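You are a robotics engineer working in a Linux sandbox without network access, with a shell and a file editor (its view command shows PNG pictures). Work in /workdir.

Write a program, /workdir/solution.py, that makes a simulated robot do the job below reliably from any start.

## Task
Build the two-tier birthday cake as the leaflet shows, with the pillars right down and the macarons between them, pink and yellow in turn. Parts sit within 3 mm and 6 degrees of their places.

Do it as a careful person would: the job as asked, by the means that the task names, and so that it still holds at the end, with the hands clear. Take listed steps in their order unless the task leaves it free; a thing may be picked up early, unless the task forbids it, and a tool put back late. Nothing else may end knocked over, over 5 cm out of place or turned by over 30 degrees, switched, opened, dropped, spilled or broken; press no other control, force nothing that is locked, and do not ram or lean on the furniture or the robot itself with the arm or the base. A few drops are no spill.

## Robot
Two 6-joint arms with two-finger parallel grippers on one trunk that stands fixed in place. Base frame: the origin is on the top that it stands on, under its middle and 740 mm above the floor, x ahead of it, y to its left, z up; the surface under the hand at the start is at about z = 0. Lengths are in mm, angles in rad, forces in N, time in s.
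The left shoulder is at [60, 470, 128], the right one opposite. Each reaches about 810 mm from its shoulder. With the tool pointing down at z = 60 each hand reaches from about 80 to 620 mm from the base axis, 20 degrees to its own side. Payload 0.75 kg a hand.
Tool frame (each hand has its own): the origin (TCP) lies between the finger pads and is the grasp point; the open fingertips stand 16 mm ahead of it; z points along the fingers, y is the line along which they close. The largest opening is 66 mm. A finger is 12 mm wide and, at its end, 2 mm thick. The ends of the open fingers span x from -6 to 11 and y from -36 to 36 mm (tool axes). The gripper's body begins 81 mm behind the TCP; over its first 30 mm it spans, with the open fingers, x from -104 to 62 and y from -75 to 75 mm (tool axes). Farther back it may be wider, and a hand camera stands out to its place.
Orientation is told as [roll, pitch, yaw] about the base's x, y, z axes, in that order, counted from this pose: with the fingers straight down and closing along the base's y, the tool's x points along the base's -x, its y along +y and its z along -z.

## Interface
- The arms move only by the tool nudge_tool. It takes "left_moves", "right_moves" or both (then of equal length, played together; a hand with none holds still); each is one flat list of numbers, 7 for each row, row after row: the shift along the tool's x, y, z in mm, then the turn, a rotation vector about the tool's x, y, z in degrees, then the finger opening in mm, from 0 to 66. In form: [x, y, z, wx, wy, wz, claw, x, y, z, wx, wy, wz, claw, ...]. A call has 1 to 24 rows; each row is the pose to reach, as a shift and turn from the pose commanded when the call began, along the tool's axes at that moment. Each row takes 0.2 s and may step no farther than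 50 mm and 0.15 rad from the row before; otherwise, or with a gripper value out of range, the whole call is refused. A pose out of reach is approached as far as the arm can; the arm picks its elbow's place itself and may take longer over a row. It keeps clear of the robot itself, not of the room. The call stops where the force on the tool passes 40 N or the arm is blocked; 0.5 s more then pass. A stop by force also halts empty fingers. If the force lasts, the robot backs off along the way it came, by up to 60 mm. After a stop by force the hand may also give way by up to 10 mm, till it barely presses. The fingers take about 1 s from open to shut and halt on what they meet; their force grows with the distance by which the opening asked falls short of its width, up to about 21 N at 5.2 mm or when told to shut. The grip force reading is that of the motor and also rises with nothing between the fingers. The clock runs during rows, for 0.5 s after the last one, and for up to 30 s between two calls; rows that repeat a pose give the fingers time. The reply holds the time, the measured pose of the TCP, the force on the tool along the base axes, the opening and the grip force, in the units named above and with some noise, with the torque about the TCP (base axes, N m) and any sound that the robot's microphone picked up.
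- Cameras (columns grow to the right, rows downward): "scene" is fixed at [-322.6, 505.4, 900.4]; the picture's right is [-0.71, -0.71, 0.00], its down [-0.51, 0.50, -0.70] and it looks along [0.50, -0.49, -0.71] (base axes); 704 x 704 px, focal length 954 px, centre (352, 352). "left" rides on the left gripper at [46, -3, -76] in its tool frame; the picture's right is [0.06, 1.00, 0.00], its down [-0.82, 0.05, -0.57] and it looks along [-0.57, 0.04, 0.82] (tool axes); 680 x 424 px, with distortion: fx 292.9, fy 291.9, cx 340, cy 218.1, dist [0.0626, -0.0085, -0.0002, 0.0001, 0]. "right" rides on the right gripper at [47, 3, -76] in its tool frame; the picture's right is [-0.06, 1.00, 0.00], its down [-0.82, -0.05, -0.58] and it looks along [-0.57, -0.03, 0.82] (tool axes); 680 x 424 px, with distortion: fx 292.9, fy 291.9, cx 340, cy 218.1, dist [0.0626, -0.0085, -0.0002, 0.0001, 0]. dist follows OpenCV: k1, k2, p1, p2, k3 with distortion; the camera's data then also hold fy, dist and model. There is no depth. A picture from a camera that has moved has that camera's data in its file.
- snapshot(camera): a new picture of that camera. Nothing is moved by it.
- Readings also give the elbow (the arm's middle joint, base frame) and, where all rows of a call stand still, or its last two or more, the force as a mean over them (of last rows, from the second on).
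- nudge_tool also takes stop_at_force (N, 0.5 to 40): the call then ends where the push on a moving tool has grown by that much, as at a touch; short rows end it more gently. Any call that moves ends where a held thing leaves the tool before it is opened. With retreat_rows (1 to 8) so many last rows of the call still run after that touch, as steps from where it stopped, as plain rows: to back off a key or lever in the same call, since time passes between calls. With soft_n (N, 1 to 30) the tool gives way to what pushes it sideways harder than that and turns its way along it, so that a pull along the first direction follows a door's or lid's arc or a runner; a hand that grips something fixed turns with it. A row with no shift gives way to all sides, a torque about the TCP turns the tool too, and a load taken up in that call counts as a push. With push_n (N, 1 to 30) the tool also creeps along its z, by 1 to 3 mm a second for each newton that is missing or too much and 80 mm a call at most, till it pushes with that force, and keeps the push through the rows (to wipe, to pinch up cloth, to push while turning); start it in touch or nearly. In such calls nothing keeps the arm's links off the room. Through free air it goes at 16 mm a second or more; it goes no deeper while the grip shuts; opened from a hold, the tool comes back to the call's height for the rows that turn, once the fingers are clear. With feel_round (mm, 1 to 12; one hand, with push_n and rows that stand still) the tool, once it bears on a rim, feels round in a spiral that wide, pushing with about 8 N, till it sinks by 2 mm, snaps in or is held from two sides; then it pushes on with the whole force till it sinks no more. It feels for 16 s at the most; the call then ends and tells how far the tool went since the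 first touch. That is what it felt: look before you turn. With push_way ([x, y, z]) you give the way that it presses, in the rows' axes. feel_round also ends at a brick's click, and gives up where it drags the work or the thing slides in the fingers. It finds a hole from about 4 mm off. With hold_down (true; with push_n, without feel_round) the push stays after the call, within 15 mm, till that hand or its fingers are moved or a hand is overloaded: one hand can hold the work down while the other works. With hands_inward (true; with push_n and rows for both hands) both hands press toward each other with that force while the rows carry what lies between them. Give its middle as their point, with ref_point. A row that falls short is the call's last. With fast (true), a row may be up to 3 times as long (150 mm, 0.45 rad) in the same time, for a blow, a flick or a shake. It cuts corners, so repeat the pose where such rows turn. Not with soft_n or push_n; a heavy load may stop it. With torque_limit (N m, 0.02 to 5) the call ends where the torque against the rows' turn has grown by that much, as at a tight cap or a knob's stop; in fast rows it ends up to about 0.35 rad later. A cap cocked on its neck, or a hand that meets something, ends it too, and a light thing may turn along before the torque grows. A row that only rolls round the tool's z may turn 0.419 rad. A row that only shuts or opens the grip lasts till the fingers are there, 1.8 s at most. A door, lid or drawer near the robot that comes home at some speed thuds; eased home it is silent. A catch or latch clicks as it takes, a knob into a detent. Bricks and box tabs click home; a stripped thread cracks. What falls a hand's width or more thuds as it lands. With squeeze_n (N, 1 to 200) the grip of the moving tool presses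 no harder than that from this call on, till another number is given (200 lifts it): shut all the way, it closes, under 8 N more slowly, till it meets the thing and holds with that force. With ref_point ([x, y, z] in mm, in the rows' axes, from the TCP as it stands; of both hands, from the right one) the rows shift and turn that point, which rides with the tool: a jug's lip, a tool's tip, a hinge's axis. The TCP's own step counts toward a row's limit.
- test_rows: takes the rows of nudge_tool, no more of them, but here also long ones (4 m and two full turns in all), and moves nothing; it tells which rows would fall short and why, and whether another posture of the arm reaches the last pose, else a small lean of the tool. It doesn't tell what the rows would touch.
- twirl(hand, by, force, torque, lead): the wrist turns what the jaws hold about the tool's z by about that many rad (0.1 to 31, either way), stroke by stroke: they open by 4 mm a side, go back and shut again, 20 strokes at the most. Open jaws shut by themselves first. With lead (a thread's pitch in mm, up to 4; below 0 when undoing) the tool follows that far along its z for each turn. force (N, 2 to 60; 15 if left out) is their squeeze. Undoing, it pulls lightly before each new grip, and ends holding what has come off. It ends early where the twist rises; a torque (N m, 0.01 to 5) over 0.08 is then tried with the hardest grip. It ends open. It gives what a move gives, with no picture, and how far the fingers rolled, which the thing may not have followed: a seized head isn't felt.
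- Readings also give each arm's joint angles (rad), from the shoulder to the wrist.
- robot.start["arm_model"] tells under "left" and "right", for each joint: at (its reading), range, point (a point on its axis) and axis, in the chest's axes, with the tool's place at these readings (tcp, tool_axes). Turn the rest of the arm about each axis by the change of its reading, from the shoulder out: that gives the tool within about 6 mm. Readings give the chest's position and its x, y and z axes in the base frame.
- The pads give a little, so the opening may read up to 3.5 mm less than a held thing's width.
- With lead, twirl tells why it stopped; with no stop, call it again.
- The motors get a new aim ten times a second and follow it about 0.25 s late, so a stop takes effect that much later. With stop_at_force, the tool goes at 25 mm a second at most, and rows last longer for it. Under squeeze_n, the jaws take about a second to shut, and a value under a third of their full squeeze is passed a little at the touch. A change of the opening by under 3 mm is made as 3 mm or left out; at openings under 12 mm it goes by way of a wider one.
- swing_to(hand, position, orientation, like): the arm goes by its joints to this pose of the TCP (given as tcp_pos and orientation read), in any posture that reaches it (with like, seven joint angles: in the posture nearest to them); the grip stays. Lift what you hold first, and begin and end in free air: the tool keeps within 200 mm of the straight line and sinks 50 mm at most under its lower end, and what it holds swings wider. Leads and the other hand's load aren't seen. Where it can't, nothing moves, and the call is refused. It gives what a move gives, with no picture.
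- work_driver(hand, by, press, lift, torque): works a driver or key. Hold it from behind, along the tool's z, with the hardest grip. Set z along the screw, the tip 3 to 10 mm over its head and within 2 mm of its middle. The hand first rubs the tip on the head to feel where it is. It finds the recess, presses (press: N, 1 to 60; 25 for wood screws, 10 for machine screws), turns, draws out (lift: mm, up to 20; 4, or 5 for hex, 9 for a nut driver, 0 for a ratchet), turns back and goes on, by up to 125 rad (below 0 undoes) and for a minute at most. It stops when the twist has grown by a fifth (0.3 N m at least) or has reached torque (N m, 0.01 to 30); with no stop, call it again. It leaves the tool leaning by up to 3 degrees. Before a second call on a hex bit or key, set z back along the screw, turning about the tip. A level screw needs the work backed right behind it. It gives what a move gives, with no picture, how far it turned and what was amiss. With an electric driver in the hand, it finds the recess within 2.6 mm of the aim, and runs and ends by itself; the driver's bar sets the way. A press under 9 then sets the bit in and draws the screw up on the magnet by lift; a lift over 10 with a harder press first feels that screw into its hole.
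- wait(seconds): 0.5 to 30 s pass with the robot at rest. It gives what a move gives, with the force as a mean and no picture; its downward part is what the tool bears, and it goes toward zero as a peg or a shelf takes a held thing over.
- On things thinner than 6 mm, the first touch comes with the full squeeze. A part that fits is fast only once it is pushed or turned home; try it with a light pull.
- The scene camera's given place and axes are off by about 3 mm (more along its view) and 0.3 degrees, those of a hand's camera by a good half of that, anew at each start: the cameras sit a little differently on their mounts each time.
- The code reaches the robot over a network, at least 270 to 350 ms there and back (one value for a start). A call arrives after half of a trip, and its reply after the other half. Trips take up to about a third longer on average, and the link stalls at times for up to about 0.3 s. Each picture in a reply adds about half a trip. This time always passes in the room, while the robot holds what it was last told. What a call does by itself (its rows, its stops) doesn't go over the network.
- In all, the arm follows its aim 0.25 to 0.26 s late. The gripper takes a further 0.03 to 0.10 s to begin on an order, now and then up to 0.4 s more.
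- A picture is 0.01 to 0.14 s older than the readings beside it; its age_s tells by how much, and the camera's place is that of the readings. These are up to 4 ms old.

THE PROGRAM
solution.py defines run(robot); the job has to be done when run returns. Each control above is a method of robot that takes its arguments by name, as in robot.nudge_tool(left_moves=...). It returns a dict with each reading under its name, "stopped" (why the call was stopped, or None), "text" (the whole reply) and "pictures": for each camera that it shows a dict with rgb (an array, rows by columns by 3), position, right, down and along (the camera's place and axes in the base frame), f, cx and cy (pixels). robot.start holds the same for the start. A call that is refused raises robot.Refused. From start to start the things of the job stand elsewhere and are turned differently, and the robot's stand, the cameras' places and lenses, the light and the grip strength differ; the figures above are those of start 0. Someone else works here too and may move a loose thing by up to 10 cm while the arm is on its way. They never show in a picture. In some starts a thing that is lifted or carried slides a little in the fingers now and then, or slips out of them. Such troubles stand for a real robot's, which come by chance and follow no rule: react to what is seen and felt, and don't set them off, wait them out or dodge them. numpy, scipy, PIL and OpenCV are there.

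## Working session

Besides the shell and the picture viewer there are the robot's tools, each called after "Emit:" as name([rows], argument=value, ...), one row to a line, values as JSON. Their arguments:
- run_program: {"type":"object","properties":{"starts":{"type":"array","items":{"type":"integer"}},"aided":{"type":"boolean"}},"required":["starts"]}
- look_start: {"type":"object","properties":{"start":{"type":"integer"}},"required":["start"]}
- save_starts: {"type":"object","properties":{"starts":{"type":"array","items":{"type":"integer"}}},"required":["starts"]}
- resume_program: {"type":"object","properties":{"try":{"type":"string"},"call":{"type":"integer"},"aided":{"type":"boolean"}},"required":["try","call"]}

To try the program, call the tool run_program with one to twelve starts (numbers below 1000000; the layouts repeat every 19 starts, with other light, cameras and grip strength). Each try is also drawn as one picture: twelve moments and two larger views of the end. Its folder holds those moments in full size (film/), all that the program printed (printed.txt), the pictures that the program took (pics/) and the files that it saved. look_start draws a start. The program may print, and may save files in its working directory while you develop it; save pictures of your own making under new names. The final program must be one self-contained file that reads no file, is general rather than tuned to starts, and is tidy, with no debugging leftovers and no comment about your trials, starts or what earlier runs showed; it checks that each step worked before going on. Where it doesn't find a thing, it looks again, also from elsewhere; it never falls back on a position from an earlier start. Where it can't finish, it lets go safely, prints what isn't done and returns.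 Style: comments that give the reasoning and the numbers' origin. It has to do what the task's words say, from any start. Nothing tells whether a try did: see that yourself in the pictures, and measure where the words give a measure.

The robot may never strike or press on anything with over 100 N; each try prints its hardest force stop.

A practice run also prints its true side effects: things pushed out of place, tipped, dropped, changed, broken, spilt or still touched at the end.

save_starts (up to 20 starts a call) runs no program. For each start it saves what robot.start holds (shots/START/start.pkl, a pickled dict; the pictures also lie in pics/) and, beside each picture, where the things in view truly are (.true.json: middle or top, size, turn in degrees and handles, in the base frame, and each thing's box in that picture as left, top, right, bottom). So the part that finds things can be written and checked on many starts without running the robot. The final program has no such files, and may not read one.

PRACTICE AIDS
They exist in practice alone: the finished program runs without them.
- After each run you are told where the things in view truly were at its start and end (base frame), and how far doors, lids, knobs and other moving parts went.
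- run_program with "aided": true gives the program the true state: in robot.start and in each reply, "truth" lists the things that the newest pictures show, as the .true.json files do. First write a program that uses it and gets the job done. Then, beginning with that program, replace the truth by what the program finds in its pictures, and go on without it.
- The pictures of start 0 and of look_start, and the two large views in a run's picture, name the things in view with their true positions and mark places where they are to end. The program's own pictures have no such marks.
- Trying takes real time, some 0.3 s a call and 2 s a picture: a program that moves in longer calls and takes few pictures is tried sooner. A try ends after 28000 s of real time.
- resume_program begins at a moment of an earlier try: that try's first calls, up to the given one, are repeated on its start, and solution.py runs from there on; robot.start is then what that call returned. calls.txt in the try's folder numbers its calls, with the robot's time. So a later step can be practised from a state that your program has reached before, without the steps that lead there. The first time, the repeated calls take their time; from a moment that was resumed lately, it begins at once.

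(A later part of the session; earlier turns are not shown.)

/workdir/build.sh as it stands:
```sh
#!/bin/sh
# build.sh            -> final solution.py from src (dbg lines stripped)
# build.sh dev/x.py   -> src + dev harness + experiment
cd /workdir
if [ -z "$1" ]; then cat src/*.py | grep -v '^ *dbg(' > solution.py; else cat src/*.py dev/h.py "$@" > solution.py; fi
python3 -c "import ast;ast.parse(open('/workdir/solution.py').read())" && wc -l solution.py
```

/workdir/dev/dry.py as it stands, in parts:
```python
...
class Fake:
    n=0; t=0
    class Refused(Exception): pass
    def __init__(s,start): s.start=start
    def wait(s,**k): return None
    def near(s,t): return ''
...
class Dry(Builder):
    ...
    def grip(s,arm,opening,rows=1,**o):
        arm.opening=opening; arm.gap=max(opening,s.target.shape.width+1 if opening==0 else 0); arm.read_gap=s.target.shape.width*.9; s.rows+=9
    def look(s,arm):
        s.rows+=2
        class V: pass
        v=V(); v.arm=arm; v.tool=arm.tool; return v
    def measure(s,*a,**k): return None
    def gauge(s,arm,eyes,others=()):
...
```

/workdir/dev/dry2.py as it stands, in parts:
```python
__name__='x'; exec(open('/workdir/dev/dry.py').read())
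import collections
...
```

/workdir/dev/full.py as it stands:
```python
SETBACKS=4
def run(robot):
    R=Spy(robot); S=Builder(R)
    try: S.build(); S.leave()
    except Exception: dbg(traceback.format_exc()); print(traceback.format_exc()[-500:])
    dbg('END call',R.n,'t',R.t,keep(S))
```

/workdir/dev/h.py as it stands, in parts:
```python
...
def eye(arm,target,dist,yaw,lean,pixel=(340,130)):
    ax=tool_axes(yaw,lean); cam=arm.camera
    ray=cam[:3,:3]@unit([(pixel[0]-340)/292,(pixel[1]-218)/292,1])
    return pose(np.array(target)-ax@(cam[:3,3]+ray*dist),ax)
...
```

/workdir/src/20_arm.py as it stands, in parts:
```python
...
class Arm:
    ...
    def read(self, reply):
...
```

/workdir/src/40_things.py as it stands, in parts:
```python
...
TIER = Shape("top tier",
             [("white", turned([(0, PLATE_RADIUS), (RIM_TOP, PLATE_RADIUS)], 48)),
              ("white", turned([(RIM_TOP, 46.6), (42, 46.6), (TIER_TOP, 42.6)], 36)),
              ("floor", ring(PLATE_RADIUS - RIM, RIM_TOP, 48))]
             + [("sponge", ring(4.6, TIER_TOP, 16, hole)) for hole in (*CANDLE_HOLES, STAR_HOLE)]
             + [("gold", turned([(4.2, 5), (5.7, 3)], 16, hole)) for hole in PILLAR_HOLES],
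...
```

```bash
cd /workdir; python3 - <<'E'
p='dev/dry.py'; s=open(p).read()
s=s.replace("""    def look(s,arm):
        s.rows+=2
        class V: pass
        v=V(); v.arm=arm; v.tool=arm.tool; return v
""","""    def look(s,arm,worker=None):
        s.rows+=2
        class V: pass
        v=V(); v.arm=arm; v.tool=arm.tool; v.error=V(); v.error.cov=np.eye(6); return v
    def match(s,*a,**k): return None
""")
s=s.replace("arm.read_gap=s.target.shape.width*.9; s.rows+=9","arm.read_gap=10.5 if s.target.shape is TIER else s.target.shape.width*.9; arm.squeeze=20; s.rows+=9")
s=s.replace("    n=0; t=0\n","    n=0; t=0; last={'left_contact_force':0,'right_contact_force':0}\n")
open(p,'w').write(s)
E
export OMP_NUM_THREADS=1 OPENBLAS_NUM_THREADS=1
timeout 300 python3 dev/dry.py 0 2>&1 | tail -20; ./build.sh dev/full.py
```

```text
0 done 14 t 747 cpu 49 gap 4.7 9:rest(top tier [ 5. 14. 16.] op26) elbow 536 piL30 piL30 piL30 piL30 piR-0 yeR-0 yeR15 piR-0 tierR stLh47/82s caLh45/45s caRh45/45 caLh45/45s caLh45/30 ['4:(no travel) the right arm does not reach there']
2266 solution.py
```

```bash
cd /workdir; export OMP_NUM_THREADS=1 OPENBLAS_NUM_THREADS=1; mkdir -p dev/src_041; cp src/* dev/src_041/; (nice -n 19 python3 dev/dry.py > dev/dry_041.txt 2>&1 &) ; echo started
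```

```text
started
```

Emit:
run_program(starts=[76,78,80,82,83,85,86,88,90,92,93,94], aided=true)

```text
start 76: the program ran to its end; ended at 1078 s after 559 calls; force stops 0; side effects: none; picture: runs/041_start76/film.png
truly, at the start (base frame, mm): large blue cake middle [265.0, -46.0, 35.0], turned -90.0 degrees; white cake pillar middle [96.0, 230.0, 59.0], turned -125.0 degrees; white cake pillar middle [70.0, 193.0, 59.0], turned -125.0 degrees; white cake pillar middle [44.0, 156.0, 59.0], turned -125.0 degrees; white cake pillar middle [18.0, 119.0, 59.0], turned -125.0 degrees; pink macaron middle [67.0, -107.0, 11.0], turned -16.0 degrees; yellow macaron middle [204.0, -205.0, 11.0], turned -86.0 degrees; pink macaron middle [261.0, -478.0, 11.0], turned -76.0 degrees; yellow macaron middle [214.0, -386.0, 11.0], turned 76.0 degrees; small white cake middle [299.0, -274.0, 69.0], turned -106.0 degrees; red candle middle [327.0, 275.0, 45.0], turned -64.0 degrees; red candle middle [345.0, 239.0, 45.0], turned -64.0 degrees; red candle middle [380.0, 167.0, 45.0], turned -64.0 degrees; red candle middle [398.0, 131.0, 45.0], turned -64.0 degrees; gold star topper middle [211.0, 407.0, 6.0], turned 178.0 degrees; steel riser ring middle [299.0, -274.0, 25.0], turned -106.0 degrees
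truly, at the end (base frame, mm): large blue cake middle [265.0, -46.0, 35.0], turned -90.0 degrees; white cake pillar middle [305.0, -86.0, 67.0], turned -45.0 degrees; white cake pillar middle [225.0, -86.0, 67.0], turned -60.0 degrees; white cake pillar middle [304.0, -6.0, 67.0], turned -60.0 degrees; white cake pillar middle [225.0, -6.0, 67.0], turned -31.0 degrees; pink macaron middle [264.0, 25.0, 81.0], turned 75.0 degrees; pink macaron middle [265.0, -118.0, 81.0], turned -76.0 degrees; yellow macaron middle [194.0, -46.0, 81.0], turned -180.0 degrees; small white cake middle [264.0, -45.0, 141.0], turned -90.0 degrees; red candle middle [265.0, -16.0, 186.0], turned 16.0 degrees; red candle middle [295.0, -46.0, 186.0], turned -30.0 degrees; red candle middle [234.0, -46.0, 186.0], turned 0.0 degrees; red candle middle [264.0, -76.0, 186.0], turned -60.0 degrees; gold star topper middle [265.0, -45.0, 204.0], turned 91.0 degrees; steel riser ring middle [296.0, -274.0, 25.0], turned -107.0 degrees; candle block middle [362.0, 202.0, 13.0], turned -64.0 degrees
The cake is built.

start 78: the program ran to its end; ended at 896 s after 420 calls; force stops 0; side effects: none; picture: runs/041_start78/film.png
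truly, at the start (base frame, mm): large blue cake middle [292.0, -92.0, 35.0], turned 86.0 degrees; white cake pillar middle [302.0, 218.0, 59.0], turned -84.0 degrees; white cake pillar middle [307.0, 174.0, 59.0], turned -84.0 degrees; white cake pillar middle [312.0, 129.0, 59.0], turned -84.0 degrees; white cake pillar middle [317.0, 84.0, 59.0], turned -84.0 degrees; pink macaron middle [260.0, -258.0, 11.0], turned -117.0 degrees; yellow macaron middle [357.0, -297.0, 11.0], turned -61.0 degrees; pink macaron middle [197.0, -382.0, 11.0], turned -125.0 degrees; yellow macaron middle [281.0, -448.0, 11.0], turned -112.0 degrees; small white cake middle [380.0, -386.0, 69.0], turned -110.0 degrees; red candle middle [406.0, 129.0, 45.0], turned -86.0 degrees; red candle middle [409.0, 89.0, 45.0], turned -86.0 degrees; gold star topper middle [491.0, -70.0, 6.0], turned 39.0 degrees; pillar block middle [309.0, 151.0, 18.0], turned -84.0 degrees; candle block middle [404.0, 169.0, 13.0], turned -86.0 degrees; steel riser ring middle [380.0, -386.0, 25.0], turned -110.0 degrees
truly, at the end (base frame, mm): large blue cake middle [292.0, -8.0, 35.0], turned 102.0 degrees; white cake pillar middle [339.0, -38.0, 67.0], turned 1.0 degrees; white cake pillar middle [261.0, -55.0, 67.0], turned -67.0 degrees; white cake pillar middle [323.0, 38.0, 67.0], turned -33.0 degrees; white cake pillar middle [246.0, 22.0, 67.0], turned -111.0 degrees; pink macaron middle [278.0, 60.0, 81.0], turned -151.0 degrees; yellow macaron middle [224.0, -23.0, 81.0], turned 49.0 degrees; pink macaron middle [305.0, -86.0, 81.0], turned 96.0 degrees; yellow macaron middle [361.0, 6.0, 81.0], turned -23.0 degrees; small white cake middle [379.0, -134.0, 39.0], turned -59.0 degrees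; red candle middle [398.0, 249.0, 45.0], turned -86.0 degrees; red candle middle [401.0, 209.0, 45.0], turned -86.0 degrees; red candle middle [406.0, 129.0, 45.0], turned -86.0 degrees; red candle middle [409.0, 89.0, 45.0], turned -86.0 degrees; gold star topper middle [419.0, -10.0, 6.0], turned 3.0 degrees; steel riser ring middle [381.0, -388.0, 25.0], turned -109.0 degrees
Setback: the top tier has slipped out
Setback: the right arm was held up on its way
Setback: a pillar or its place is not to be seen
Setback: a pillar or its place is not to be seen
Not done: pillar, top tier, star, candle, candle, candle, candle

start 80: the program ran to its end; ended at 949 s after 508 calls; force stops 0; side effects: none; picture: runs/041_start80/film.png
truly, at the start (base frame, mm): large blue cake middle [368.0, 6.0, 35.0], turned -96.0 degrees; white cake pillar middle [318.0, 321.0, 59.0], turned -85.0 degrees; white cake pillar middle [322.0, 276.0, 59.0], turned -85.0 degrees; white cake pillar middle [325.0, 232.0, 59.0], turned -85.0 degrees; white cake pillar middle [329.0, 187.0, 59.0], turned -85.0 degrees; pink macaron middle [137.0, -96.0, 11.0], turned -107.0 degrees; yellow macaron middle [203.0, -185.0, 11.0], turned -84.0 degrees; pink macaron middle [381.0, -388.0, 11.0], turned 115.0 degrees; yellow macaron middle [270.0, -257.0, 11.0], turned -82.0 degrees; small white cake middle [370.0, -272.0, 69.0], turned -71.0 degrees; red candle middle [422.0, 332.0, 45.0], turned -82.0 degrees; red candle middle [428.0, 293.0, 45.0], turned -82.0 degrees; red candle middle [439.0, 213.0, 45.0], turned -82.0 degrees; red candle middle [445.0, 174.0, 45.0], turned -82.0 degrees; gold star topper middle [304.0, 435.0, 6.0], turned -116.0 degrees; pillar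 block middle [324.0, 254.0, 18.0], turned -85.0 degrees
truly, at the end (base frame, mm): large blue cake middle [368.0, 6.0, 35.0], turned -96.0 degrees; white cake pillar middle [403.0, -37.0, 67.0], turned -66.0 degrees; white cake pillar middle [325.0, -29.0, 67.0], turned -80.0 degrees; white cake pillar middle [332.0, 50.0, 67.0], turned -112.0 degrees; pink macaron middle [375.0, 77.0, 81.0], turned -129.0 degrees; yellow macaron middle [296.0, 13.0, 81.0], turned -60.0 degrees; pink macaron middle [361.0, -67.0, 81.0], turned 34.0 degrees; yellow macaron middle [440.0, 0.0, 81.0], turned 3.0 degrees; small white cake middle [368.0, 6.0, 141.0], turned -96.0 degrees; red candle middle [398.0, 3.0, 186.0], turned -80.0 degrees; red candle middle [365.0, -23.0, 186.0], turned -21.0 degrees; red candle middle [371.0, 36.0, 186.0], turned -36.0 degrees; red candle middle [338.0, 9.0, 186.0], turned -125.0 degrees; gold star topper middle [368.0, 6.0, 203.0], turned 84.0 degrees; steel riser ring middle [370.0, -273.0, 25.0], turned -71.0 degrees; pillar block middle [323.0, 255.0, 18.0], turned -85.0 degrees
The cake is built.

start 82: the program ran to its end; ended at 1137 s after 610 calls; force stops 0; side effects: none; picture: runs/041_start82/film.png
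truly, at the start (base frame, mm): large blue cake middle [364.0, -35.0, 35.0], turned -86.0 degrees; white cake pillar middle [331.0, 317.0, 59.0], turned -101.0 degrees; white cake pillar middle [323.0, 272.0, 59.0], turned -101.0 degrees; white cake pillar middle [314.0, 228.0, 59.0], turned -101.0 degrees; white cake pillar middle [306.0, 184.0, 59.0], turned -101.0 degrees; pink macaron middle [164.0, -135.0, 11.0], turned -165.0 degrees; yellow macaron middle [301.0, -239.0, 11.0], turned -99.0 degrees; pink macaron middle [303.0, -451.0, 11.0], turned -94.0 degrees; yellow macaron middle [172.0, -341.0, 11.0], turned -64.0 degrees; small white cake middle [384.0, -292.0, 69.0], turned -96.0 degrees; red candle middle [432.0, 297.0, 45.0], turned -82.0 degrees; red candle middle [438.0, 257.0, 45.0], turned -82.0 degrees; red candle middle [450.0, 178.0, 45.0], turned -82.0 degrees; red candle middle [455.0, 139.0, 45.0], turned -82.0 degrees; pillar block middle [318.0, 250.0, 18.0], turned -101.0 degrees; candle block middle [444.0, 218.0, 13.0], turned -82.0 degrees
truly, at the end (base frame, mm): large blue cake middle [364.0, -35.0, 35.0], turned -86.0 degrees; white cake pillar middle [322.0, 2.0, 67.0], turned -147.0 degrees; white cake pillar middle [401.0, 8.0, 67.0], turned 93.0 degrees; pink macaron middle [359.0, 36.0, 81.0], turned -176.0 degrees; yellow macaron middle [293.0, -40.0, 81.0], turned -64.0 degrees; yellow macaron middle [434.0, -30.0, 81.0], turned 135.0 degrees; small white cake middle [364.0, -35.0, 141.0], turned -86.0 degrees; red candle middle [393.0, -34.0, 186.0], turned -71.0 degrees; red candle middle [362.0, -5.0, 186.0], turned -25.0 degrees; red candle middle [334.0, -37.0, 186.0], turned -96.0 degrees; red candle middle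 [366.0, -65.0, 186.0], turned -87.0 degrees; gold star topper middle [364.0, -35.0, 204.0], turned 95.0 degrees; steel riser ring middle [384.0, -293.0, 25.0], turned -96.0 degrees; pillar block middle [318.0, 252.0, 18.0], turned -100.0 degrees; candle block middle [444.0, 218.0, 13.0], turned -82.0 degrees
Setback: the pink macaron is not where it was
The cake is built.

start 83: the program ran to its end; ended at 1338 s after 667 calls; force stops 0; side effects: none; picture: runs/041_start83/film.png
truly, at the start (base frame, mm): large blue cake middle [243.0, 63.0, 35.0], turned -94.0 degrees; white cake pillar middle [182.0, 365.0, 59.0], turned -74.0 degrees; white cake pillar middle [194.0, 322.0, 59.0], turned -74.0 degrees; white cake pillar middle [206.0, 278.0, 59.0], turned -74.0 degrees; white cake pillar middle [218.0, 235.0, 59.0], turned -74.0 degrees; pink macaron middle [146.0, -119.0, 11.0], turned -65.0 degrees; yellow macaron middle [210.0, -155.0, 11.0], turned -82.0 degrees; pink macaron middle [260.0, -353.0, 11.0], turned -49.0 degrees; yellow macaron middle [146.0, -215.0, 11.0], turned -157.0 degrees; small white cake middle [329.0, -174.0, 69.0], turned -70.0 degrees; red candle middle [337.0, 417.0, 45.0], turned -95.0 degrees; red candle middle [334.0, 377.0, 45.0], turned -95.0 degrees; red candle middle [327.0, 297.0, 45.0], turned -95.0 degrees; red candle middle [323.0, 257.0, 45.0], turned -95.0 degrees; gold star topper middle [429.0, 378.0, 6.0], turned -177.0 degrees; steel riser ring middle [329.0, -174.0, 25.0], turned -70.0 degrees
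truly, at the end (base frame, mm): large blue cake middle [243.0, 63.0, 35.0], turned -94.0 degrees; white cake pillar middle [280.0, 21.0, 67.0], turned 144.0 degrees; pink macaron middle [248.0, 135.0, 81.0], turned 18.0 degrees; pink macaron middle [237.0, -10.0, 81.0], turned 97.0 degrees; yellow macaron middle [171.0, 67.0, 81.0], turned -102.0 degrees; small white cake middle [243.0, 62.0, 141.0], turned -94.0 degrees; red candle middle [214.0, 64.0, 186.0], turned 86.0 degrees; red candle middle [242.0, 32.0, 186.0], turned -108.0 degrees; red candle middle [245.0, 93.0, 186.0], turned 71.0 degrees; red candle middle [273.0, 60.0, 186.0], turned -4.0 degrees; gold star topper middle [243.0, 63.0, 204.0], turned 86.0 degrees; candle block middle [331.0, 337.0, 13.0], turned -95.0 degrees; pillar block middle [200.0, 300.0, 18.0], turned -74.0 degrees; steel riser ring middle [331.0, -180.0, 25.0], turned -70.0 degrees; lid middle [640.0, -500.0, 93.0], turned -102.0 degrees
Setback: the pink macaron is not where it was
Setback: the top tier hung too far down
The cake is built.

start 85: the program ran to its end; ended at 1055 s after 528 calls; force stops 0; side effects: none; picture: runs/041_start85/film.png
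truly, at the start (base frame, mm): large blue cake middle [350.0, 57.0, 35.0], turned -88.0 degrees; white cake pillar middle [203.0, 370.0, 59.0], turned -80.0 degrees; white cake pillar middle [211.0, 326.0, 59.0], turned -80.0 degrees; white cake pillar middle [219.0, 282.0, 59.0], turned -80.0 degrees; white cake pillar middle [227.0, 238.0, 59.0], turned -80.0 degrees; pink macaron middle [169.0, -30.0, 11.0], turned 86.0 degrees; yellow macaron middle [221.0, -125.0, 11.0], turned -88.0 degrees; pink macaron middle [208.0, -304.0, 11.0], turned -112.0 degrees; yellow macaron middle [346.0, -294.0, 11.0], turned -81.0 degrees; small white cake middle [387.0, -197.0, 69.0], turned -127.0 degrees; red candle middle [358.0, 431.0, 45.0], turned -92.0 degrees; red candle middle [357.0, 391.0, 45.0], turned -92.0 degrees; red candle middle [355.0, 311.0, 45.0], turned -92.0 degrees; red candle middle [353.0, 271.0, 45.0], turned -92.0 degrees; gold star topper middle [475.0, 270.0, 6.0], turned 174.0 degrees; candle block middle [356.0, 351.0, 13.0], turned -92.0 degrees
truly, at the end (base frame, mm): large blue cake middle [350.0, 57.0, 35.0], turned -88.0 degrees; pink macaron middle [347.0, 128.0, 81.0], turned 73.0 degrees; yellow macaron middle [278.0, 55.0, 81.0], turned -116.0 degrees; pink macaron middle [353.0, -16.0, 81.0], turned -155.0 degrees; yellow macaron middle [421.0, 59.0, 81.0], turned -153.0 degrees; small white cake middle [350.0, 56.0, 141.0], turned -88.0 degrees; red candle middle [379.0, 57.0, 186.0], turned -72.0 degrees; red candle middle [320.0, 54.0, 186.0], turned 47.0 degrees; red candle middle [351.0, 26.0, 186.0], turned 62.0 degrees; red candle middle [348.0, 86.0, 186.0], turned -12.0 degrees; gold star topper middle [350.0, 56.0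, 204.0], turned 94.0 degrees; pillar block middle [215.0, 304.0, 18.0], turned -80.0 degrees; candle block middle [355.0, 351.0, 13.0], turned -92.0 degrees; steel riser ring middle [386.0, -197.0, 25.0], turned -127.0 degrees
The cake is built.

start 86: the program ran to its end; ended at 933 s after 509 calls; force stops 0; side effects: none; picture: runs/041_start86/film.png
truly, at the start (base frame, mm): large blue cake middle [319.0, -41.0, 35.0], turned -180.0 degrees; white cake pillar middle [201.0, 270.0, 59.0], turned -70.0 degrees; white cake pillar middle [217.0, 228.0, 59.0], turned -70.0 degrees; white cake pillar middle [232.0, 186.0, 59.0], turned -70.0 degrees; white cake pillar middle [248.0, 144.0, 59.0], turned -70.0 degrees; pink macaron middle [149.0, -114.0, 11.0], turned -73.0 degrees; yellow macaron middle [145.0, -225.0, 11.0], turned -83.0 degrees; pink macaron middle [199.0, -311.0, 11.0], turned 68.0 degrees; yellow macaron middle [381.0, -389.0, 11.0], turned -56.0 degrees; small white cake middle [373.0, -278.0, 69.0], turned -98.0 degrees; red candle middle [429.0, 298.0, 45.0], turned -119.0 degrees; red candle middle [410.0, 263.0, 45.0], turned -119.0 degrees; red candle middle [371.0, 193.0, 45.0], turned -119.0 degrees; red candle middle [351.0, 158.0, 45.0], turned -119.0 degrees; gold star topper middle [312.0, 287.0, 6.0], turned -124.0 degrees; candle block middle [390.0, 228.0, 13.0], turned -119.0 degrees
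truly, at the end (base frame, mm): large blue cake middle [319.0, -41.0, 35.0], turned -180.0 degrees; white cake pillar middle [280.0, -80.0, 67.0], turned -44.0 degrees; yellow macaron middle [247.0, -41.0, 81.0], turned -68.0 degrees; pink macaron middle [321.0, -112.0, 81.0], turned 23.0 degrees; small white cake middle [319.0, -41.0, 141.0], turned -90.0 degrees; red candle middle [349.0, -41.0, 186.0], turned -104.0 degrees; red candle middle [290.0, -42.0, 186.0], turned 30.0 degrees; red candle middle [319.0, -11.0, 186.0], turned -44.0 degrees; red candle middle [319.0, -72.0, 186.0], turned -60.0 degrees; gold star topper middle [319.0, -41.0, 204.0], turned 91.0 degrees; steel riser ring middle [373.0, -280.0, 25.0], turned -98.0 degrees; pillar block middle [222.0, 207.0, 18.0], turned -69.0 degrees; candle block middle [389.0, 227.0, 13.0], turned -119.0 degrees
The cake is built.

start 88: the program ran to its end; ended at 1142 s after 628 calls; force stops 0; side effects: none; picture: runs/041_start88/film.png
truly, at the start (base frame, mm): large blue cake middle [316.0, -49.0, 35.0], turned -91.0 degrees; white cake pillar middle [148.0, 204.0, 59.0], turned -108.0 degrees; white cake pillar middle [135.0, 161.0, 59.0], turned -108.0 degrees; white cake pillar middle [121.0, 118.0, 59.0], turned -108.0 degrees; white cake pillar middle [107.0, 75.0, 59.0], turned -108.0 degrees; pink macaron middle [190.0, -224.0, 11.0], turned -85.0 degrees; yellow macaron middle [226.0, -297.0, 11.0], turned -102.0 degrees; pink macaron middle [296.0, -384.0, 11.0], turned -87.0 degrees; yellow macaron middle [120.0, -315.0, 11.0], turned -73.0 degrees; small white cake middle [390.0, -312.0, 69.0], turned -89.0 degrees; red candle middle [265.0, 276.0,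 45.0], turned -90.0 degrees; red candle middle [265.0, 236.0, 45.0], turned -90.0 degrees; red candle middle [264.0, 156.0, 45.0], turned -90.0 degrees; red candle middle [264.0, 116.0, 45.0], turned -90.0 degrees; gold star topper middle [388.0, 296.0, 6.0], turned 58.0 degrees; candle block middle [265.0, 196.0, 13.0], turned -90.0 degrees
truly, at the end (base frame, mm): large blue cake middle [316.0, -49.0, 35.0], turned -91.0 degrees; white cake pillar middle [276.0, -87.0, 67.0], turned -57.0 degrees; white cake pillar middle [356.0, -10.0, 67.0], turned -57.0 degrees; white cake pillar middle [277.0, -8.0, 67.0], turned -102.0 degrees; pink macaron middle [316.0, 23.0, 81.0], turned -131.0 degrees; pink macaron middle [314.0, -120.0, 81.0], turned -103.0 degrees; yellow macaron middle [244.0, -48.0, 81.0], turned 78.0 degrees; small white cake middle [317.0, -49.0, 141.0], turned -91.0 degrees; red candle middle [346.0, -49.0, 185.0], turned -45.0 degrees; red candle middle [287.0, -48.0, 185.0], turned 88.0 degrees; red candle middle [317.0, -19.0, 185.0], turned 0.0 degrees; red candle middle [316.0, -79.0, 185.0], turned -32.0 degrees; gold star topper middle [317.0, -49.0, 203.0], turned 91.0 degrees; steel riser ring middle [388.0, -311.0, 25.0], turned -89.0 degrees; candle block middle [265.0, 196.0, 13.0], turned -90.0 degrees; pillar block middle [127.0, 141.0, 18.0], turned -107.0 degrees
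The cake is built.

start 90: the program ran to its end; ended at 1051 s after 532 calls; force stops 0; side effects: none; picture: runs/041_start90/film.png
truly, at the start (base frame, mm): large blue cake middle [203.0, -37.0, 35.0], turned -95.0 degrees; white cake pillar middle [157.0, 299.0, 59.0], turned -115.0 degrees; white cake pillar middle [138.0, 258.0, 59.0], turned -115.0 degrees; white cake pillar middle [119.0, 217.0, 59.0], turned -115.0 degrees; white cake pillar middle [100.0, 176.0, 59.0], turned -115.0 degrees; pink macaron middle [-1.0, -113.0, 11.0], turned 38.0 degrees; yellow macaron middle [219.0, -240.0, 11.0], turned -93.0 degrees; pink macaron middle [139.0, -298.0, 11.0], turned -95.0 degrees; yellow macaron middle [62.0, -284.0, 11.0], turned 136.0 degrees; small white cake middle [253.0, -330.0, 69.0], turned -114.0 degrees; red candle middle [255.0, 308.0, 45.0], turned -81.0 degrees; red candle middle [261.0, 269.0, 45.0], turned -75.0 degrees; red candle middle [274.0, 189.0, 45.0], turned -81.0 degrees; red candle middle [280.0, 150.0, 45.0], turned -81.0 degrees; gold star topper middle [342.0, 265.0, 6.0], turned -38.0 degrees; cake leaflet middle [479.0, 13.0, 133.0], turned -98.0 degrees
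truly, at the end (base frame, mm): large blue cake middle [203.0, -37.0, 35.0], turned -95.0 degrees; white cake pillar middle [160.0, -73.0, 67.0], turned 116.0 degrees; white cake pillar middle [239.0, -80.0, 67.0], turned 101.0 degrees; yellow macaron middle [131.0, -32.0, 81.0], turned -38.0 degrees; pink macaron middle [197.0, -109.0, 81.0], turned 51.0 degrees; yellow macaron middle [275.0, -43.0, 81.0], turned 100.0 degrees; small white cake middle [202.0, -37.0, 141.0], turned -95.0 degrees; red candle middle [205.0, -8.0, 186.0], turned 69.0 degrees; red candle middle [232.0, -40.0, 186.0], turned -30.0 degrees; red candle middle [173.0, -34.0, 186.0], turned 145.0 degrees; red candle middle [199.0, -67.0, 186.0], turned -110.0 degrees; gold star topper middle [203.0, -37.0, 204.0], turned 83.0 degrees; steel riser ring middle [254.0, -332.0, 25.0], turned -113.0 degrees; candle block middle [267.0, 227.0, 13.0], turned -82.0 degrees; pillar block middle [128.0, 238.0, 18.0], turned -115.0 degrees; side plate middle [490.0, 480.0, 10.0], turned -90.0 degrees
The cake is built.

start 92: the program ran to its end; ended at 978 s after 500 calls; force stops 0; side effects: none; picture: runs/041_start92/film.png
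truly, at the start (base frame, mm): large blue cake middle [239.0, -4.0, 35.0], turned -99.0 degrees; white cake pillar middle [165.0, 316.0, 59.0], turned -63.0 degrees; white cake pillar middle [185.0, 276.0, 59.0], turned -63.0 degrees; white cake pillar middle [206.0, 236.0, 59.0], turned -63.0 degrees; white cake pillar middle [226.0, 196.0, 59.0], turned -63.0 degrees; pink macaron middle [47.0, -162.0, 11.0], turned 37.0 degrees; yellow macaron middle [119.0, -219.0, 11.0], turned -90.0 degrees; pink macaron middle [192.0, -400.0, 11.0], turned -67.0 degrees; yellow macaron middle [183.0, -193.0, 11.0], turned -2.0 degrees; small white cake middle [267.0, -289.0, 69.0], turned -109.0 degrees; red candle middle [300.0, 340.0, 45.0], turned -90.0 degrees; red candle middle [300.0, 300.0, 45.0], turned -90.0 degrees; red candle middle [300.0, 220.0, 45.0], turned -90.0 degrees; red candle middle [300.0, 180.0, 45.0], turned -90.0 degrees; gold star topper middle [367.0, 378.0, 6.0], turned 21.0 degrees; candle block middle [300.0, 260.0, 13.0], turned -90.0 degrees
truly, at the end (base frame, mm): large blue cake middle [239.0, -4.0, 35.0], turned -99.0 degrees; white cake pillar middle [273.0, -49.0, 67.0], turned -38.0 degrees; pink macaron middle [250.0, 66.0, 81.0], turned 28.0 degrees; yellow macaron middle [167.0, 7.0, 81.0], turned -84.0 degrees; pink macaron middle [229.0, -76.0, 81.0], turned -105.0 degrees; yellow macaron middle [310.0, -15.0, 81.0], turned 155.0 degrees; small white cake middle [239.0, -4.0, 141.0], turned -99.0 degrees; red candle middle [269.0, -9.0, 186.0], turned -68.0 degrees; red candle middle [235.0, -34.0, 186.0], turned 67.0 degrees; red candle middle [244.0, 26.0, 186.0], turned -38.0 degrees; red candle middle [210.0, 0.0,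 186.0], turned 127.0 degrees; gold star topper middle [239.0, -5.0, 203.0], turned 80.0 degrees; steel riser ring middle [267.0, -290.0, 25.0], turned -109.0 degrees; candle block middle [300.0, 260.0, 13.0], turned -90.0 degrees; pillar block middle [194.0, 256.0, 18.0], turned -63.0 degrees; lid middle [590.0, -550.0, 93.0], turned -102.0 degrees
The cake is built.

start 93: the program ran to its end; ended at 1057 s after 568 calls; force stops 0; side effects: none; picture: runs/041_start93/film.png
truly, at the start (base frame, mm): large blue cake middle [311.0, 50.0, 35.0], turned -105.0 degrees; white cake pillar middle [239.0, 370.0, 59.0], turned -64.0 degrees; white cake pillar middle [259.0, 329.0, 59.0], turned -64.0 degrees; white cake pillar middle [278.0, 289.0, 59.0], turned -64.0 degrees; white cake pillar middle [298.0, 248.0, 59.0], turned -64.0 degrees; pink macaron middle [314.0, -134.0, 11.0], turned -107.0 degrees; yellow macaron middle [186.0, -135.0, 11.0], turned -93.0 degrees; pink macaron middle [199.0, -305.0, 11.0], turned -104.0 degrees; yellow macaron middle [367.0, -302.0, 11.0], turned -73.0 degrees; small white cake middle [437.0, -202.0, 69.0], turned -103.0 degrees; red candle middle [400.0, 390.0, 45.0], turned -90.0 degrees; red candle middle [400.0, 350.0, 45.0], turned -90.0 degrees; red candle middle [400.0, 270.0, 45.0], turned -90.0 degrees; red candle middle [400.0, 230.0, 45.0], turned -90.0 degrees; gold star topper middle [315.0, 476.0, 6.0], turned 84.0 degrees; steel riser ring middle [437.0, -202.0, 25.0], turned -103.0 degrees
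truly, at the end (base frame, mm): large blue cake middle [311.0, 50.0, 35.0], turned -105.0 degrees; white cake pillar middle [339.0, 2.0, 67.0], turned -71.0 degrees; white cake pillar middle [262.0, 22.0, 67.0], turned -32.0 degrees; pink macaron middle [330.0, 120.0, 81.0], turned -167.0 degrees; yellow macaron middle [242.0, 70.0, 81.0], turned -9.0 degrees; pink macaron middle [292.0, -20.0, 81.0], turned -163.0 degrees; yellow macaron middle [380.0, 32.0, 81.0], turned -133.0 degrees; small white cake middle [310.0, 50.0, 141.0], turned -105.0 degrees; red candle middle [339.0, 42.0, 186.0], turned -90.0 degrees; red candle middle [302.0, 20.0, 186.0], turned -30.0 degrees; red candle middle [318.0, 78.0, 186.0], turned -44.0 degrees; red candle middle [281.0, 57.0, 186.0], turned -61.0 degrees; gold star topper middle [309.0, 49.0, 204.0], turned 77.0 degrees; pillar block middle [268.0, 309.0, 18.0], turned -65.0 degrees; candle block middle [398.0, 309.0, 13.0], turned -90.0 degrees; steel riser ring middle [437.0, -203.0, 25.0], turned -103.0 degrees
The cake is built.

start 94: the program ran to its end; ended at 1176 s after 610 calls; force stops 0; side effects: none; picture: runs/041_start94/film.png
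truly, at the start (base frame, mm): large blue cake middle [189.0, -10.0, 35.0], turned -85.0 degrees; white cake pillar middle [229.0, 348.0, 59.0], turned -95.0 degrees; white cake pillar middle [225.0, 304.0, 59.0], turned -95.0 degrees; white cake pillar middle [221.0, 259.0, 59.0], turned -95.0 degrees; white cake pillar middle [217.0, 214.0, 59.0], turned -95.0 degrees; pink macaron middle [140.0, -175.0, 11.0], turned -99.0 degrees; yellow macaron middle [59.0, -191.0, 11.0], turned -79.0 degrees; pink macaron middle [238.0, -381.0, 11.0], turned -60.0 degrees; yellow macaron middle [134.0, -245.0, 11.0], turned -97.0 degrees; small white cake middle [257.0, -250.0, 69.0], turned -93.0 degrees; red candle middle [310.0, 356.0, 45.0], turned -90.0 degrees; red candle middle [310.0, 316.0, 45.0], turned -90.0 degrees; red candle middle [310.0, 236.0, 45.0], turned -90.0 degrees; red candle middle [310.0, 196.0, 45.0], turned -90.0 degrees; gold star topper middle [94.0, 310.0, 6.0], turned -118.0 degrees; cake leaflet middle [494.0, 95.0, 133.0], turned -93.0 degrees
truly, at the end (base frame, mm): large blue cake middle [189.0, -10.0, 35.0], turned -85.0 degrees; white cake pillar middle [232.0, -45.0, 67.0], turned -129.0 degrees; white cake pillar middle [154.0, -53.0, 67.0], turned -128.0 degrees; pink macaron middle [197.0, -82.0, 81.0], turned -154.0 degrees; yellow macaron middle [117.0, -16.0, 81.0], turned -74.0 degrees; yellow macaron middle [261.0, -5.0, 81.0], turned 60.0 degrees; small white cake middle [189.0, -10.0, 141.0], turned -84.0 degrees; red candle middle [159.0, -14.0, 186.0], turned 125.0 degrees; red candle middle [192.0, -41.0, 186.0], turned 170.0 degrees; red candle middle [186.0, 20.0, 186.0], turned 96.0 degrees; red candle middle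 [219.0, -8.0, 186.0], turned 21.0 degrees; gold star topper middle [189.0, -11.0, 204.0], turned 93.0 degrees; pillar block middle [220.0, 281.0, 18.0], turned -95.0 degrees; steel riser ring middle [258.0, -252.0, 25.0], turned -93.0 degrees; candle block middle [309.0, 276.0, 13.0], turned -90.0 degrees; lid middle [590.0, -550.0, 93.0], turned -102.0 degrees
The cake is built.
```

```bash
cd /workdir; cat dev/dry_041.txt | cut -c1-260; echo; grep -v '~~MOVED' runs/041_start78/dbg.txt | sed -n '/=== STEP 8/,$p' | cut -c1-250 | head -70; for d in runs/041_*; do echo $d $(grep -h 'strength\|held droop' $d/dbg.txt | tr '\n' ' ') high $(grep -h '  high ' $d/dbg.txt | awk '{print $2}' | tr '\n' ' ') SL $(grep -c SLIPPED $d/dbg.txt); done
```

```text
0 done 14 t 747 cpu 53 gap 4.7 9:rest(top tier [ 5. 14. 16.] op26) elbow 536 piL30 piL30 piL30 piL30 piR-0 yeR-0 yeR15 piR-0 tierR stLh47/82s caLh45/45s caRh45/45 caLh45/45s caLh45/30 ['4:(no travel) the right arm does not reach there']
1 done 14 t 765 cpu 78 gap 3.8 7:pick(top tier [-19. -21. -31.] op37) elbow 555 piL30 piL30 piL30 piL30 piR42 yeL42 yeR-0 piR15 tierR stLh57/75s caLh45/30 caLh45/75 caLh45/45 caLh45/30 ['6:(no travel) the right arm does not reach there']
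2 done 14 t 729 cpu 174 gap 5.6 5:close_in(top tier [ -80.  -12. -116.] op54) elbow 536 piL45 piL30 piL30 piL30 piR-0 yeR-0 yeR15 piR15 tierR stRh47/75s caLh45/58 caRh45/45 caLh45/45 caLh45/30s ['0:(no travel) the left arm does not reach there', '1:(no travel)
3 done 14 t 746 cpu 166 gap 4.7 9:rest(top tier [ 5. 14. 16.] op26) elbow 547 piL30 piL30 piL30 piL30 piL15 yeR15 yeR-0 piR-0 tierR stLh55/82s caLh45/45s caRh45/58 caLh45/45s caLh45/30s ['5:(no travel) the right arm does not reach there']
4 done 14 t 735 cpu 55 gap 3.7 11:set_down(star [-6. 12.  4.] op10) elbow 536 piL30 piL30 piL30 piL30 piL15 yeR15 yeR15 piR-0 tierR stLh64/-90s caLh45/58 caLh45/75 caLh45/45 caLh45/30s ['5:(no travel) the right arm does not reach there']
5 done 14 t 791 cpu 77 gap 0.7 11:set_down(star [-4. 10.  8.] op10) elbow 536 piL30 piL30 piL30 piL30 piL30 yeR-0 yeR15 piR15 tierR stLh49/-60s caLh45/30 caLh45/67 caLh45/45 caLh45/30 ['5:(no travel) the right arm does not reach there']
6 done 14 t 767 cpu 58 gap 5.2 5:set_down(pillar [-16.  36. -23.] op37) elbow 536 piL30 piL30 piL30 piL30 piL15 yeR15 yeR15 piR-0 tierR stLh47/75s caLh45/58 caLh45/30 caRh45/45 caLh45/45 caLh45/30 ['0:(no travel) the left arm does not reach there', '11:choice 
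7 done 14 t 778 cpu 68 gap 3.9 11:close_in(candle [ 10. -60. -90.] op27) elbow 536 piL30 piL30 piL30 piL30 piL15 yeL30 yeR-0 piR-0 tierR stLh47/75s caLh45/30 caLh45/67 caLh45/45 caLh45/30s ['6:(no travel) the right arm does not reach there']
8 done 14 t 743 cpu 52 gap 3.7 11:set_down(star [-6. 12.  4.] op10) elbow 543 piL30 piL30 piL30 piL30 piL15 yeR15 yeR-0 piR-20 tierR stLh47/75s caLh45/45 caLh45/75 caLh45/45 caLh45/30s []
9 done 14 t 778 cpu 50 gap 3.6 11:close_in(candle [ -7. -60. -90.] op27) elbow 548 piL30 piL30 piL30 piL30 piL-0 yeR15 yeL-0 yeR15 piR-0 tierR stLh47/75s caLh45/45s caLh45/75 caLh45/45 caLh45/30s ['5:choice 3.8 STOPOVER', '5:(no travel) the right arm does not 
10 done 14 t 721 cpu 58 gap 5.6 6:close_in(top tier [ -80.   12. -116.] op54) elbow 548 piL30 piL30 piL30 piL30 piL15 yeR-0 yeR-0 piR-0 tierR stLh56/82s caLh45/58 caRh45/45 caLh45/45 caLh45/30 ['0:(no travel) the left arm does not reach there', '5:(no travel) 
11 done 14 t 730 cpu 71 gap 3.7 11:set_down(star [-6. 12.  4.] op10) elbow 536 piL30 piL30 piL30 piL30 piL30 yeR15 yeR-0 piR-0 tierR stLh47/75s caLh45/58 caLh45/75 caLh45/45s caLh45/30s ['6:(no travel) the left arm has no free way']
12 done 14 t 731 cpu 72 gap 5.6 7:close_in(top tier [ -80.   12. -116.] op54) elbow 546 piL30 piL30 piL30 piL30 piR-0 yeR-0 yeR15 piR-0 tierR stLh47/75s caLh45/58s caRh45/45 caLh45/45s caLh45/30 ['0:(no travel) the left arm does not reach there', '4:(no travel
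13 done 14 t 769 cpu 98 gap 6.4 6:set_down(pillar [ 29. -34. -31.] op37) elbow 536 piL30 piL30 piL30 piL30 piL30 yeR-0 yeR-0 piR-20 tierR stLh47/75s caLh45/58 caLh45/30 caRh45/45 caLh45/45 caLh45/30 ['5:(no travel) the right arm does not reach there', '11:choi
14 done 14 t 767 cpu 88 gap 3.9 8:close_in(fixtures [ 50.  -0. -84.] op27) elbow 536 piL30 piL30 piL30 piL30 piR-0 yeR-0 yeR15 piR15 tierR stLh56/82s caLh45/45 caRh45/45 caLh45/45s caLh45/30 []
15 done 14 t 760 cpu 76 gap 5.6 7:close_in(top tier [ -80.   12. -116.] op54) elbow 553 piL30 piL30 piL30 piL30 piR-20 yeR-0 yeR-0 piR-0 tierR stLh47/-75s caLh45/45s caRh45/58 caLh45/45 caLh45/30 []
16 done 14 t 753 cpu 93 gap 0.4 11:set_down(star [-4. 10.  8.] op10) elbow 547 piL30 piL30 piL30 piL30 piL15 yeR-0 yeR-0 piR42 tierR stLh47/67s caLh45/45s caLh45/67 caLh45/45 caLh45/30s []
17 done 14 t 738 cpu 84 gap 3.9 11:close_in(candle [ 10. -60. -90.] op27) elbow 536 piL30 piL30 piL30 piL30 piL30 yeR15 yeR30 piR-0 tierR stLh47/75s caLh45/58s caLh45/67 caLh45/45 caLh45/30s ['5:(no travel) the right arm does not reach there']
18 done 14 t 841 cpu 98 gap 4.5 10:rest(star [-6.  9.  4.] op17) elbow 542 piL30 piL30 piL30 piL30 piR-0 yeR-0 yeR-0 piR-0 tierR stLh55/90s stRh46/30 caLh45/30 caLh45/30s caRh45/45 caLh45/45 caLh45/30 ['4:(no travel) the right arm does not reach there', '4:(no

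=== STEP 8 call 289 t 567.8 real 864 cpu 90
      check rec059.pkl
      fit058 large cake 0.85 pillar 0.92 pillar 0.98 pillar 0.94 pillar 0.90 pink macaron 0.93 yellow macaron 0.96 yellow macaron 0.99 pink macaron 0.93
   seated pillar [ 40.46 -39.76  12.19] [-0.28 -0.35  0.  ] squash 0.000 agree 0.92 0.85 TRUE [329.0, -134.0, 67.0] tilt 0 yaw -19.0 est-true [2.5 2.1 0.2]
   seated pillar [-38.52 -39.86  12.06] [-0.31 -0.59 -0.  ] squash 0.000 agree 0.98 0.85 TRUE [250.0, -128.0, 67.0] tilt 0 yaw -79.0 est-true [2.5 1.5 0.1]
   seated pillar [39.56 39.51 12.  ] [-0.21 -0.09  0.  ] squash 0.000 agree 0.94 0.85 TRUE [334.0, -55.0, 67.0] tilt 0 yaw -49.0 est-true [ 2.3  2.2 -0. ]
   seated pillar [-38.73  39.88  11.8 ] [-0.04 -0.35  0.  ] squash 0.000 agree 0.90 0.85 TRUE [256.0, -49.0, 67.0] tilt 0 yaw -124.0 est-true [ 1.9  1.8 -0.2]
   seated pink macaron [-0.09 72.86 70.37] [ 0.37 -0.55  0.01] squash -0.000 agree 0.93 0.85 TRUE [297.0, -19.0, 81.0] tilt 0 yaw -167.0 est-true [ 1.9  1.9 -0.1]
   seated yellow macaron [71.83  1.96 70.25] [-0.66  1.34  0.01] squash -0.000 agree 0.96 0.85 TRUE [364.0, -95.0, 81.0] tilt 0 yaw -39.0 est-true [ 2.2  2.4 -0.3]
   seated yellow macaron [-71.87   0.34  69.82] [-0.41  1.26  0.  ] squash 0.000 agree 0.99 0.85 TRUE [221.0, -86.0, 81.0] tilt 0 yaw 33.0 est-true [ 1.7  1.6 -0.7]
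   seated pink macaron [ -0.45 -70.93  70.23] [ 1.04  0.81 -0.01] squash 0.000 agree 0.93 0.85 TRUE [287.0, -163.0, 81.0] tilt 0 yaw 81.0 est-true [ 2.   2.3 -0.3]
=== STEP 5 call 299 t 593.1 real 892 cpu 94
   choice 8.2 
PICK yellow macaron right h13/0s call 299 593.1
      close rec060.pkl
      fit059 yellow macaron 1.00
      close rec061.pkl
      fit060 yellow macaron 1.00
      close rec062.pkl
      fit061 yellow macaron 0.99
   around [-0.66 -0.14 -0.67] TRUE [364.0, -95.0, 81.0] tilt 0 yaw -39.0 est-true [ 3.   1.8 -0.3]
      gauge rec063.pkl 
      hyp  0.91
      fit062 yellow macaron 0.91
      slip [ 0.13 -0.86 -1.3 ] [ 0.03  0.01 -0.01] gap 34.6
      high 0.95 [ 0.16 -0.08]
      gauge rec064.pkl 
      hyp  0.92
      fit063 yellow macaron 0.93 large cake 0.77 pillar 0.93 pillar 1.00 pillar 0.94 pillar 1.00
      slip [ 0.19 -1.04 -0.97] [ 0.05  0.09 -0.05] gap 34.6
   miss [ 1.84 14.79  0.15] agree 0.93 0.77 TRUE [362.0, -96.0, 95.0] tilt 1 yaw -39.0 est-true [3.1 1.7 0.3]
      gauge rec065.pkl 
      hyp  0.89
      fit064 yellow macaron 0.89 large cake 0.82 pillar 0.97 pillar 0.99 pillar 0.91 pillar 1.00
      slip [ 0.14 -0.95 -1.14] [ 0.03  0.03 -0.01] gap 34.6
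   miss [0.14 3.   0.18] agree 0.89 0.82 TRUE [364.0, -96.0, 83.0] tilt 1 yaw -39.0 est-true [3.  1.1 0.5]
      check rec066.pkl
      fit065 large cake 0.81 yellow macaron 0.96
   seated yellow macaron [71.57  0.88 70.32] [-0.17  0.81 -0.  ] squash 0.000 agree 0.96 0.81 TRUE [364.0, -96.0, 81.0] tilt 0 yaw -39.0 est-true [ 2.9  2.2 -0.2]
=== STEP 8 call 323 t 631.1 real 942 cpu 98
      check rec067.pkl
      fit066 large cake 0.87 pillar 0.94 pillar 0.97 pillar 0.95 pillar 0.92 pink macaron 0.91 yellow macaron 0.97 yellow macaron 0.94 pink macaron 0.96
   seated pillar [ 40.35 -39.77  12.33] [-0.27 -0.31  0.  ] squash 0.000 agree 0.94 0.87 TRUE [329.0, -134.0, 67.0] tilt 0 yaw -19.0 est-true [2.6 2.4 0.3]
   seated pillar [-38.56 -39.66  12.07] [-0.24 -0.61 -0.  ] squash 0.000 agree 0.97 0.87 TRUE [250.0, -128.0, 67.0] tilt 0 yaw -79.0 est-true [2.6 1.8 0.1]
   seated pillar [39.43 39.87 11.92] [0.02 0.04 0.  ] squash -0.000 agree 0.95 0.87 TRUE [334.0, -55.0, 67.0] tilt 0 yaw -49.0 est-true [ 2.3  2.6 -0.1]
   seated pillar [-38.79  39.89  11.93] [-0.06 -0.28  0.  ] squash 0.000 agree 0.92 0.87 TRUE [256.0, -49.0, 67.0] tilt 0 yaw -124.0 est-true [ 2.   2.  -0.1]
   seated pink macaron [ 0.05 72.74 70.35] [-0.23 -0.87  0.01] squash -0.000 agree 0.91 0.87 TRUE [297.0, -19.0, 81.0] tilt 0 yaw -167.0 est-true [ 2.   2.1 -0.2]
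   seated yellow macaron [71.52  1.02 70.42] [-0.88  1.57 -0.01] squash 0.000 agree 0.97 0.87 TRUE [364.0, -96.0, 81.0] tilt 0 yaw -39.0 est-true [ 2.   2.9 -0.1]
   seated yellow macaron [-71.8    0.51  69.79] [-0.21  1.41  0.01] squash 0.000 agree 0.94 0.87 TRUE [221.0, -86.0, 81.0] tilt 0 yaw 33.0 est-true [ 1.9  1.8 -0.7]
   seated pink macaron [ -0.51 -70.83  70.28] [ 1.27  1.22 -0.01] squash 0.000 agree 0.96 0.87 TRUE [287.0, -163.0, 81.0] tilt 0 yaw 81.0 est-true [ 2.2  2.6 -0.2]
=== STEP 8 call 333 t 657.5 real 968 cpu 102
PICK tier right 5.902086497321422 85.9547760318684 1.0 call 333 657.5
   strength 20.4 4.851722960585705
      close rec068.pkl
      fit067 top tier 0.85
      close rec069.pkl
      fit068 top tier 0.82
   around [-0.38 -0.22 -0.4 ] TRUE [380.0, -386.0, 69.0] tilt 0 yaw -110.0 est-true [5.4 1.7 4. ]
   held droop 5.4 gap 12.2
      gauge rec070.pkl 
      hyp  0.77
      fit069 top tier 0.77
      slip [ 0.8  -0.83  0.49] [ 0.76  0.09 -0.35] gap 12.2
   seen droop 5.4 squash 0.170 TRUE [382.0, -389.0, 101.0] tilt 5 yaw -110.0 est-true [5.1 2.2 5.3]
!!! SETBACK the top tier has slipped out call 357 t 718.2
   (no travel) the right arm has no free way
   (no travel) the right arm has no free way
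   (no travel) the right arm has no free way
   (no travel) the right arm has no free way
   (no travel) the right arm has no free way
runs/041_start76 strength 16.5 5.394722449119167 held droop 0.9 gap 10.6 high 0.42 0.97 0.91 0.92 0.97 0.79 0.92 0.88 0.95 SL 0
runs/041_start78 strength 20.4 4.851722960585705 held droop 5.4 gap 12.2 high 0.91 0.83 0.91 0.99 0.92 0.77 0.95 SL 0
runs/041_start80 strength 17.2 5.283805886968484 held droop 5.4 gap 12.2 high 0.42 0.98 0.96 0.92 0.76 0.93 0.95 SL 0
runs/041_start82 strength 24.7 4.409228452525306 held droop 5.4 gap 12.2 high 0.96 0.91 0.88 0.81 0.97 0.98 0.90 0.95 SL 0
runs/041_start83 strength 24.9 4.391485006492564 held droop 13.5 gap 15.0 strength 24.0 4.473067552958857 held droop 6.9 gap 12.7 high 0.42 0.92 1.00 0.95 0.96 0.94 0.93 0.96 SL 0
runs/041_start85 strength 22.2 4.650874179187245 held droop 7.4 gap 12.9 high 0.42 0.91 0.92 0.91 0.80 SL 0
runs/041_start86 strength 25.6 4.331029034767604 held droop 8.3 gap 13.2 high 0.94 0.93 0.91 0.79 0.88 0.90 SL 0
runs/041_start88 strength 26.2 4.281149877639087 held droop 7.4 gap 12.9 high 1.00 0.90 0.89 0.88 0.87 0.85 0.90 0.98 0.72 SL 1
runs/041_start90 strength 22.0 4.671966687303403 held droop 6.6 gap 12.6 high 0.42 0.91 0.97 0.91 0.95 0.89 0.82 0.73 0.97 SL 0
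runs/041_start92 strength 22.6 4.6095322550796265 held droop 2.6 gap 11.2 high 0.42 0.94 0.97 0.95 0.87 0.89 0.78 SL 0
runs/041_start93 strength 25.4 4.348046896138958 held droop 5.7 gap 12.3 high 0.42 0.95 0.91 0.94 0.89 0.97 0.90 0.94 1.00 SL 0
runs/041_start94 strength 16.3 5.427718001092771 held droop 3.4 gap 11.5 high 0.42 0.42 0.90 0.93 0.73 0.90 0.98 SL 0
```

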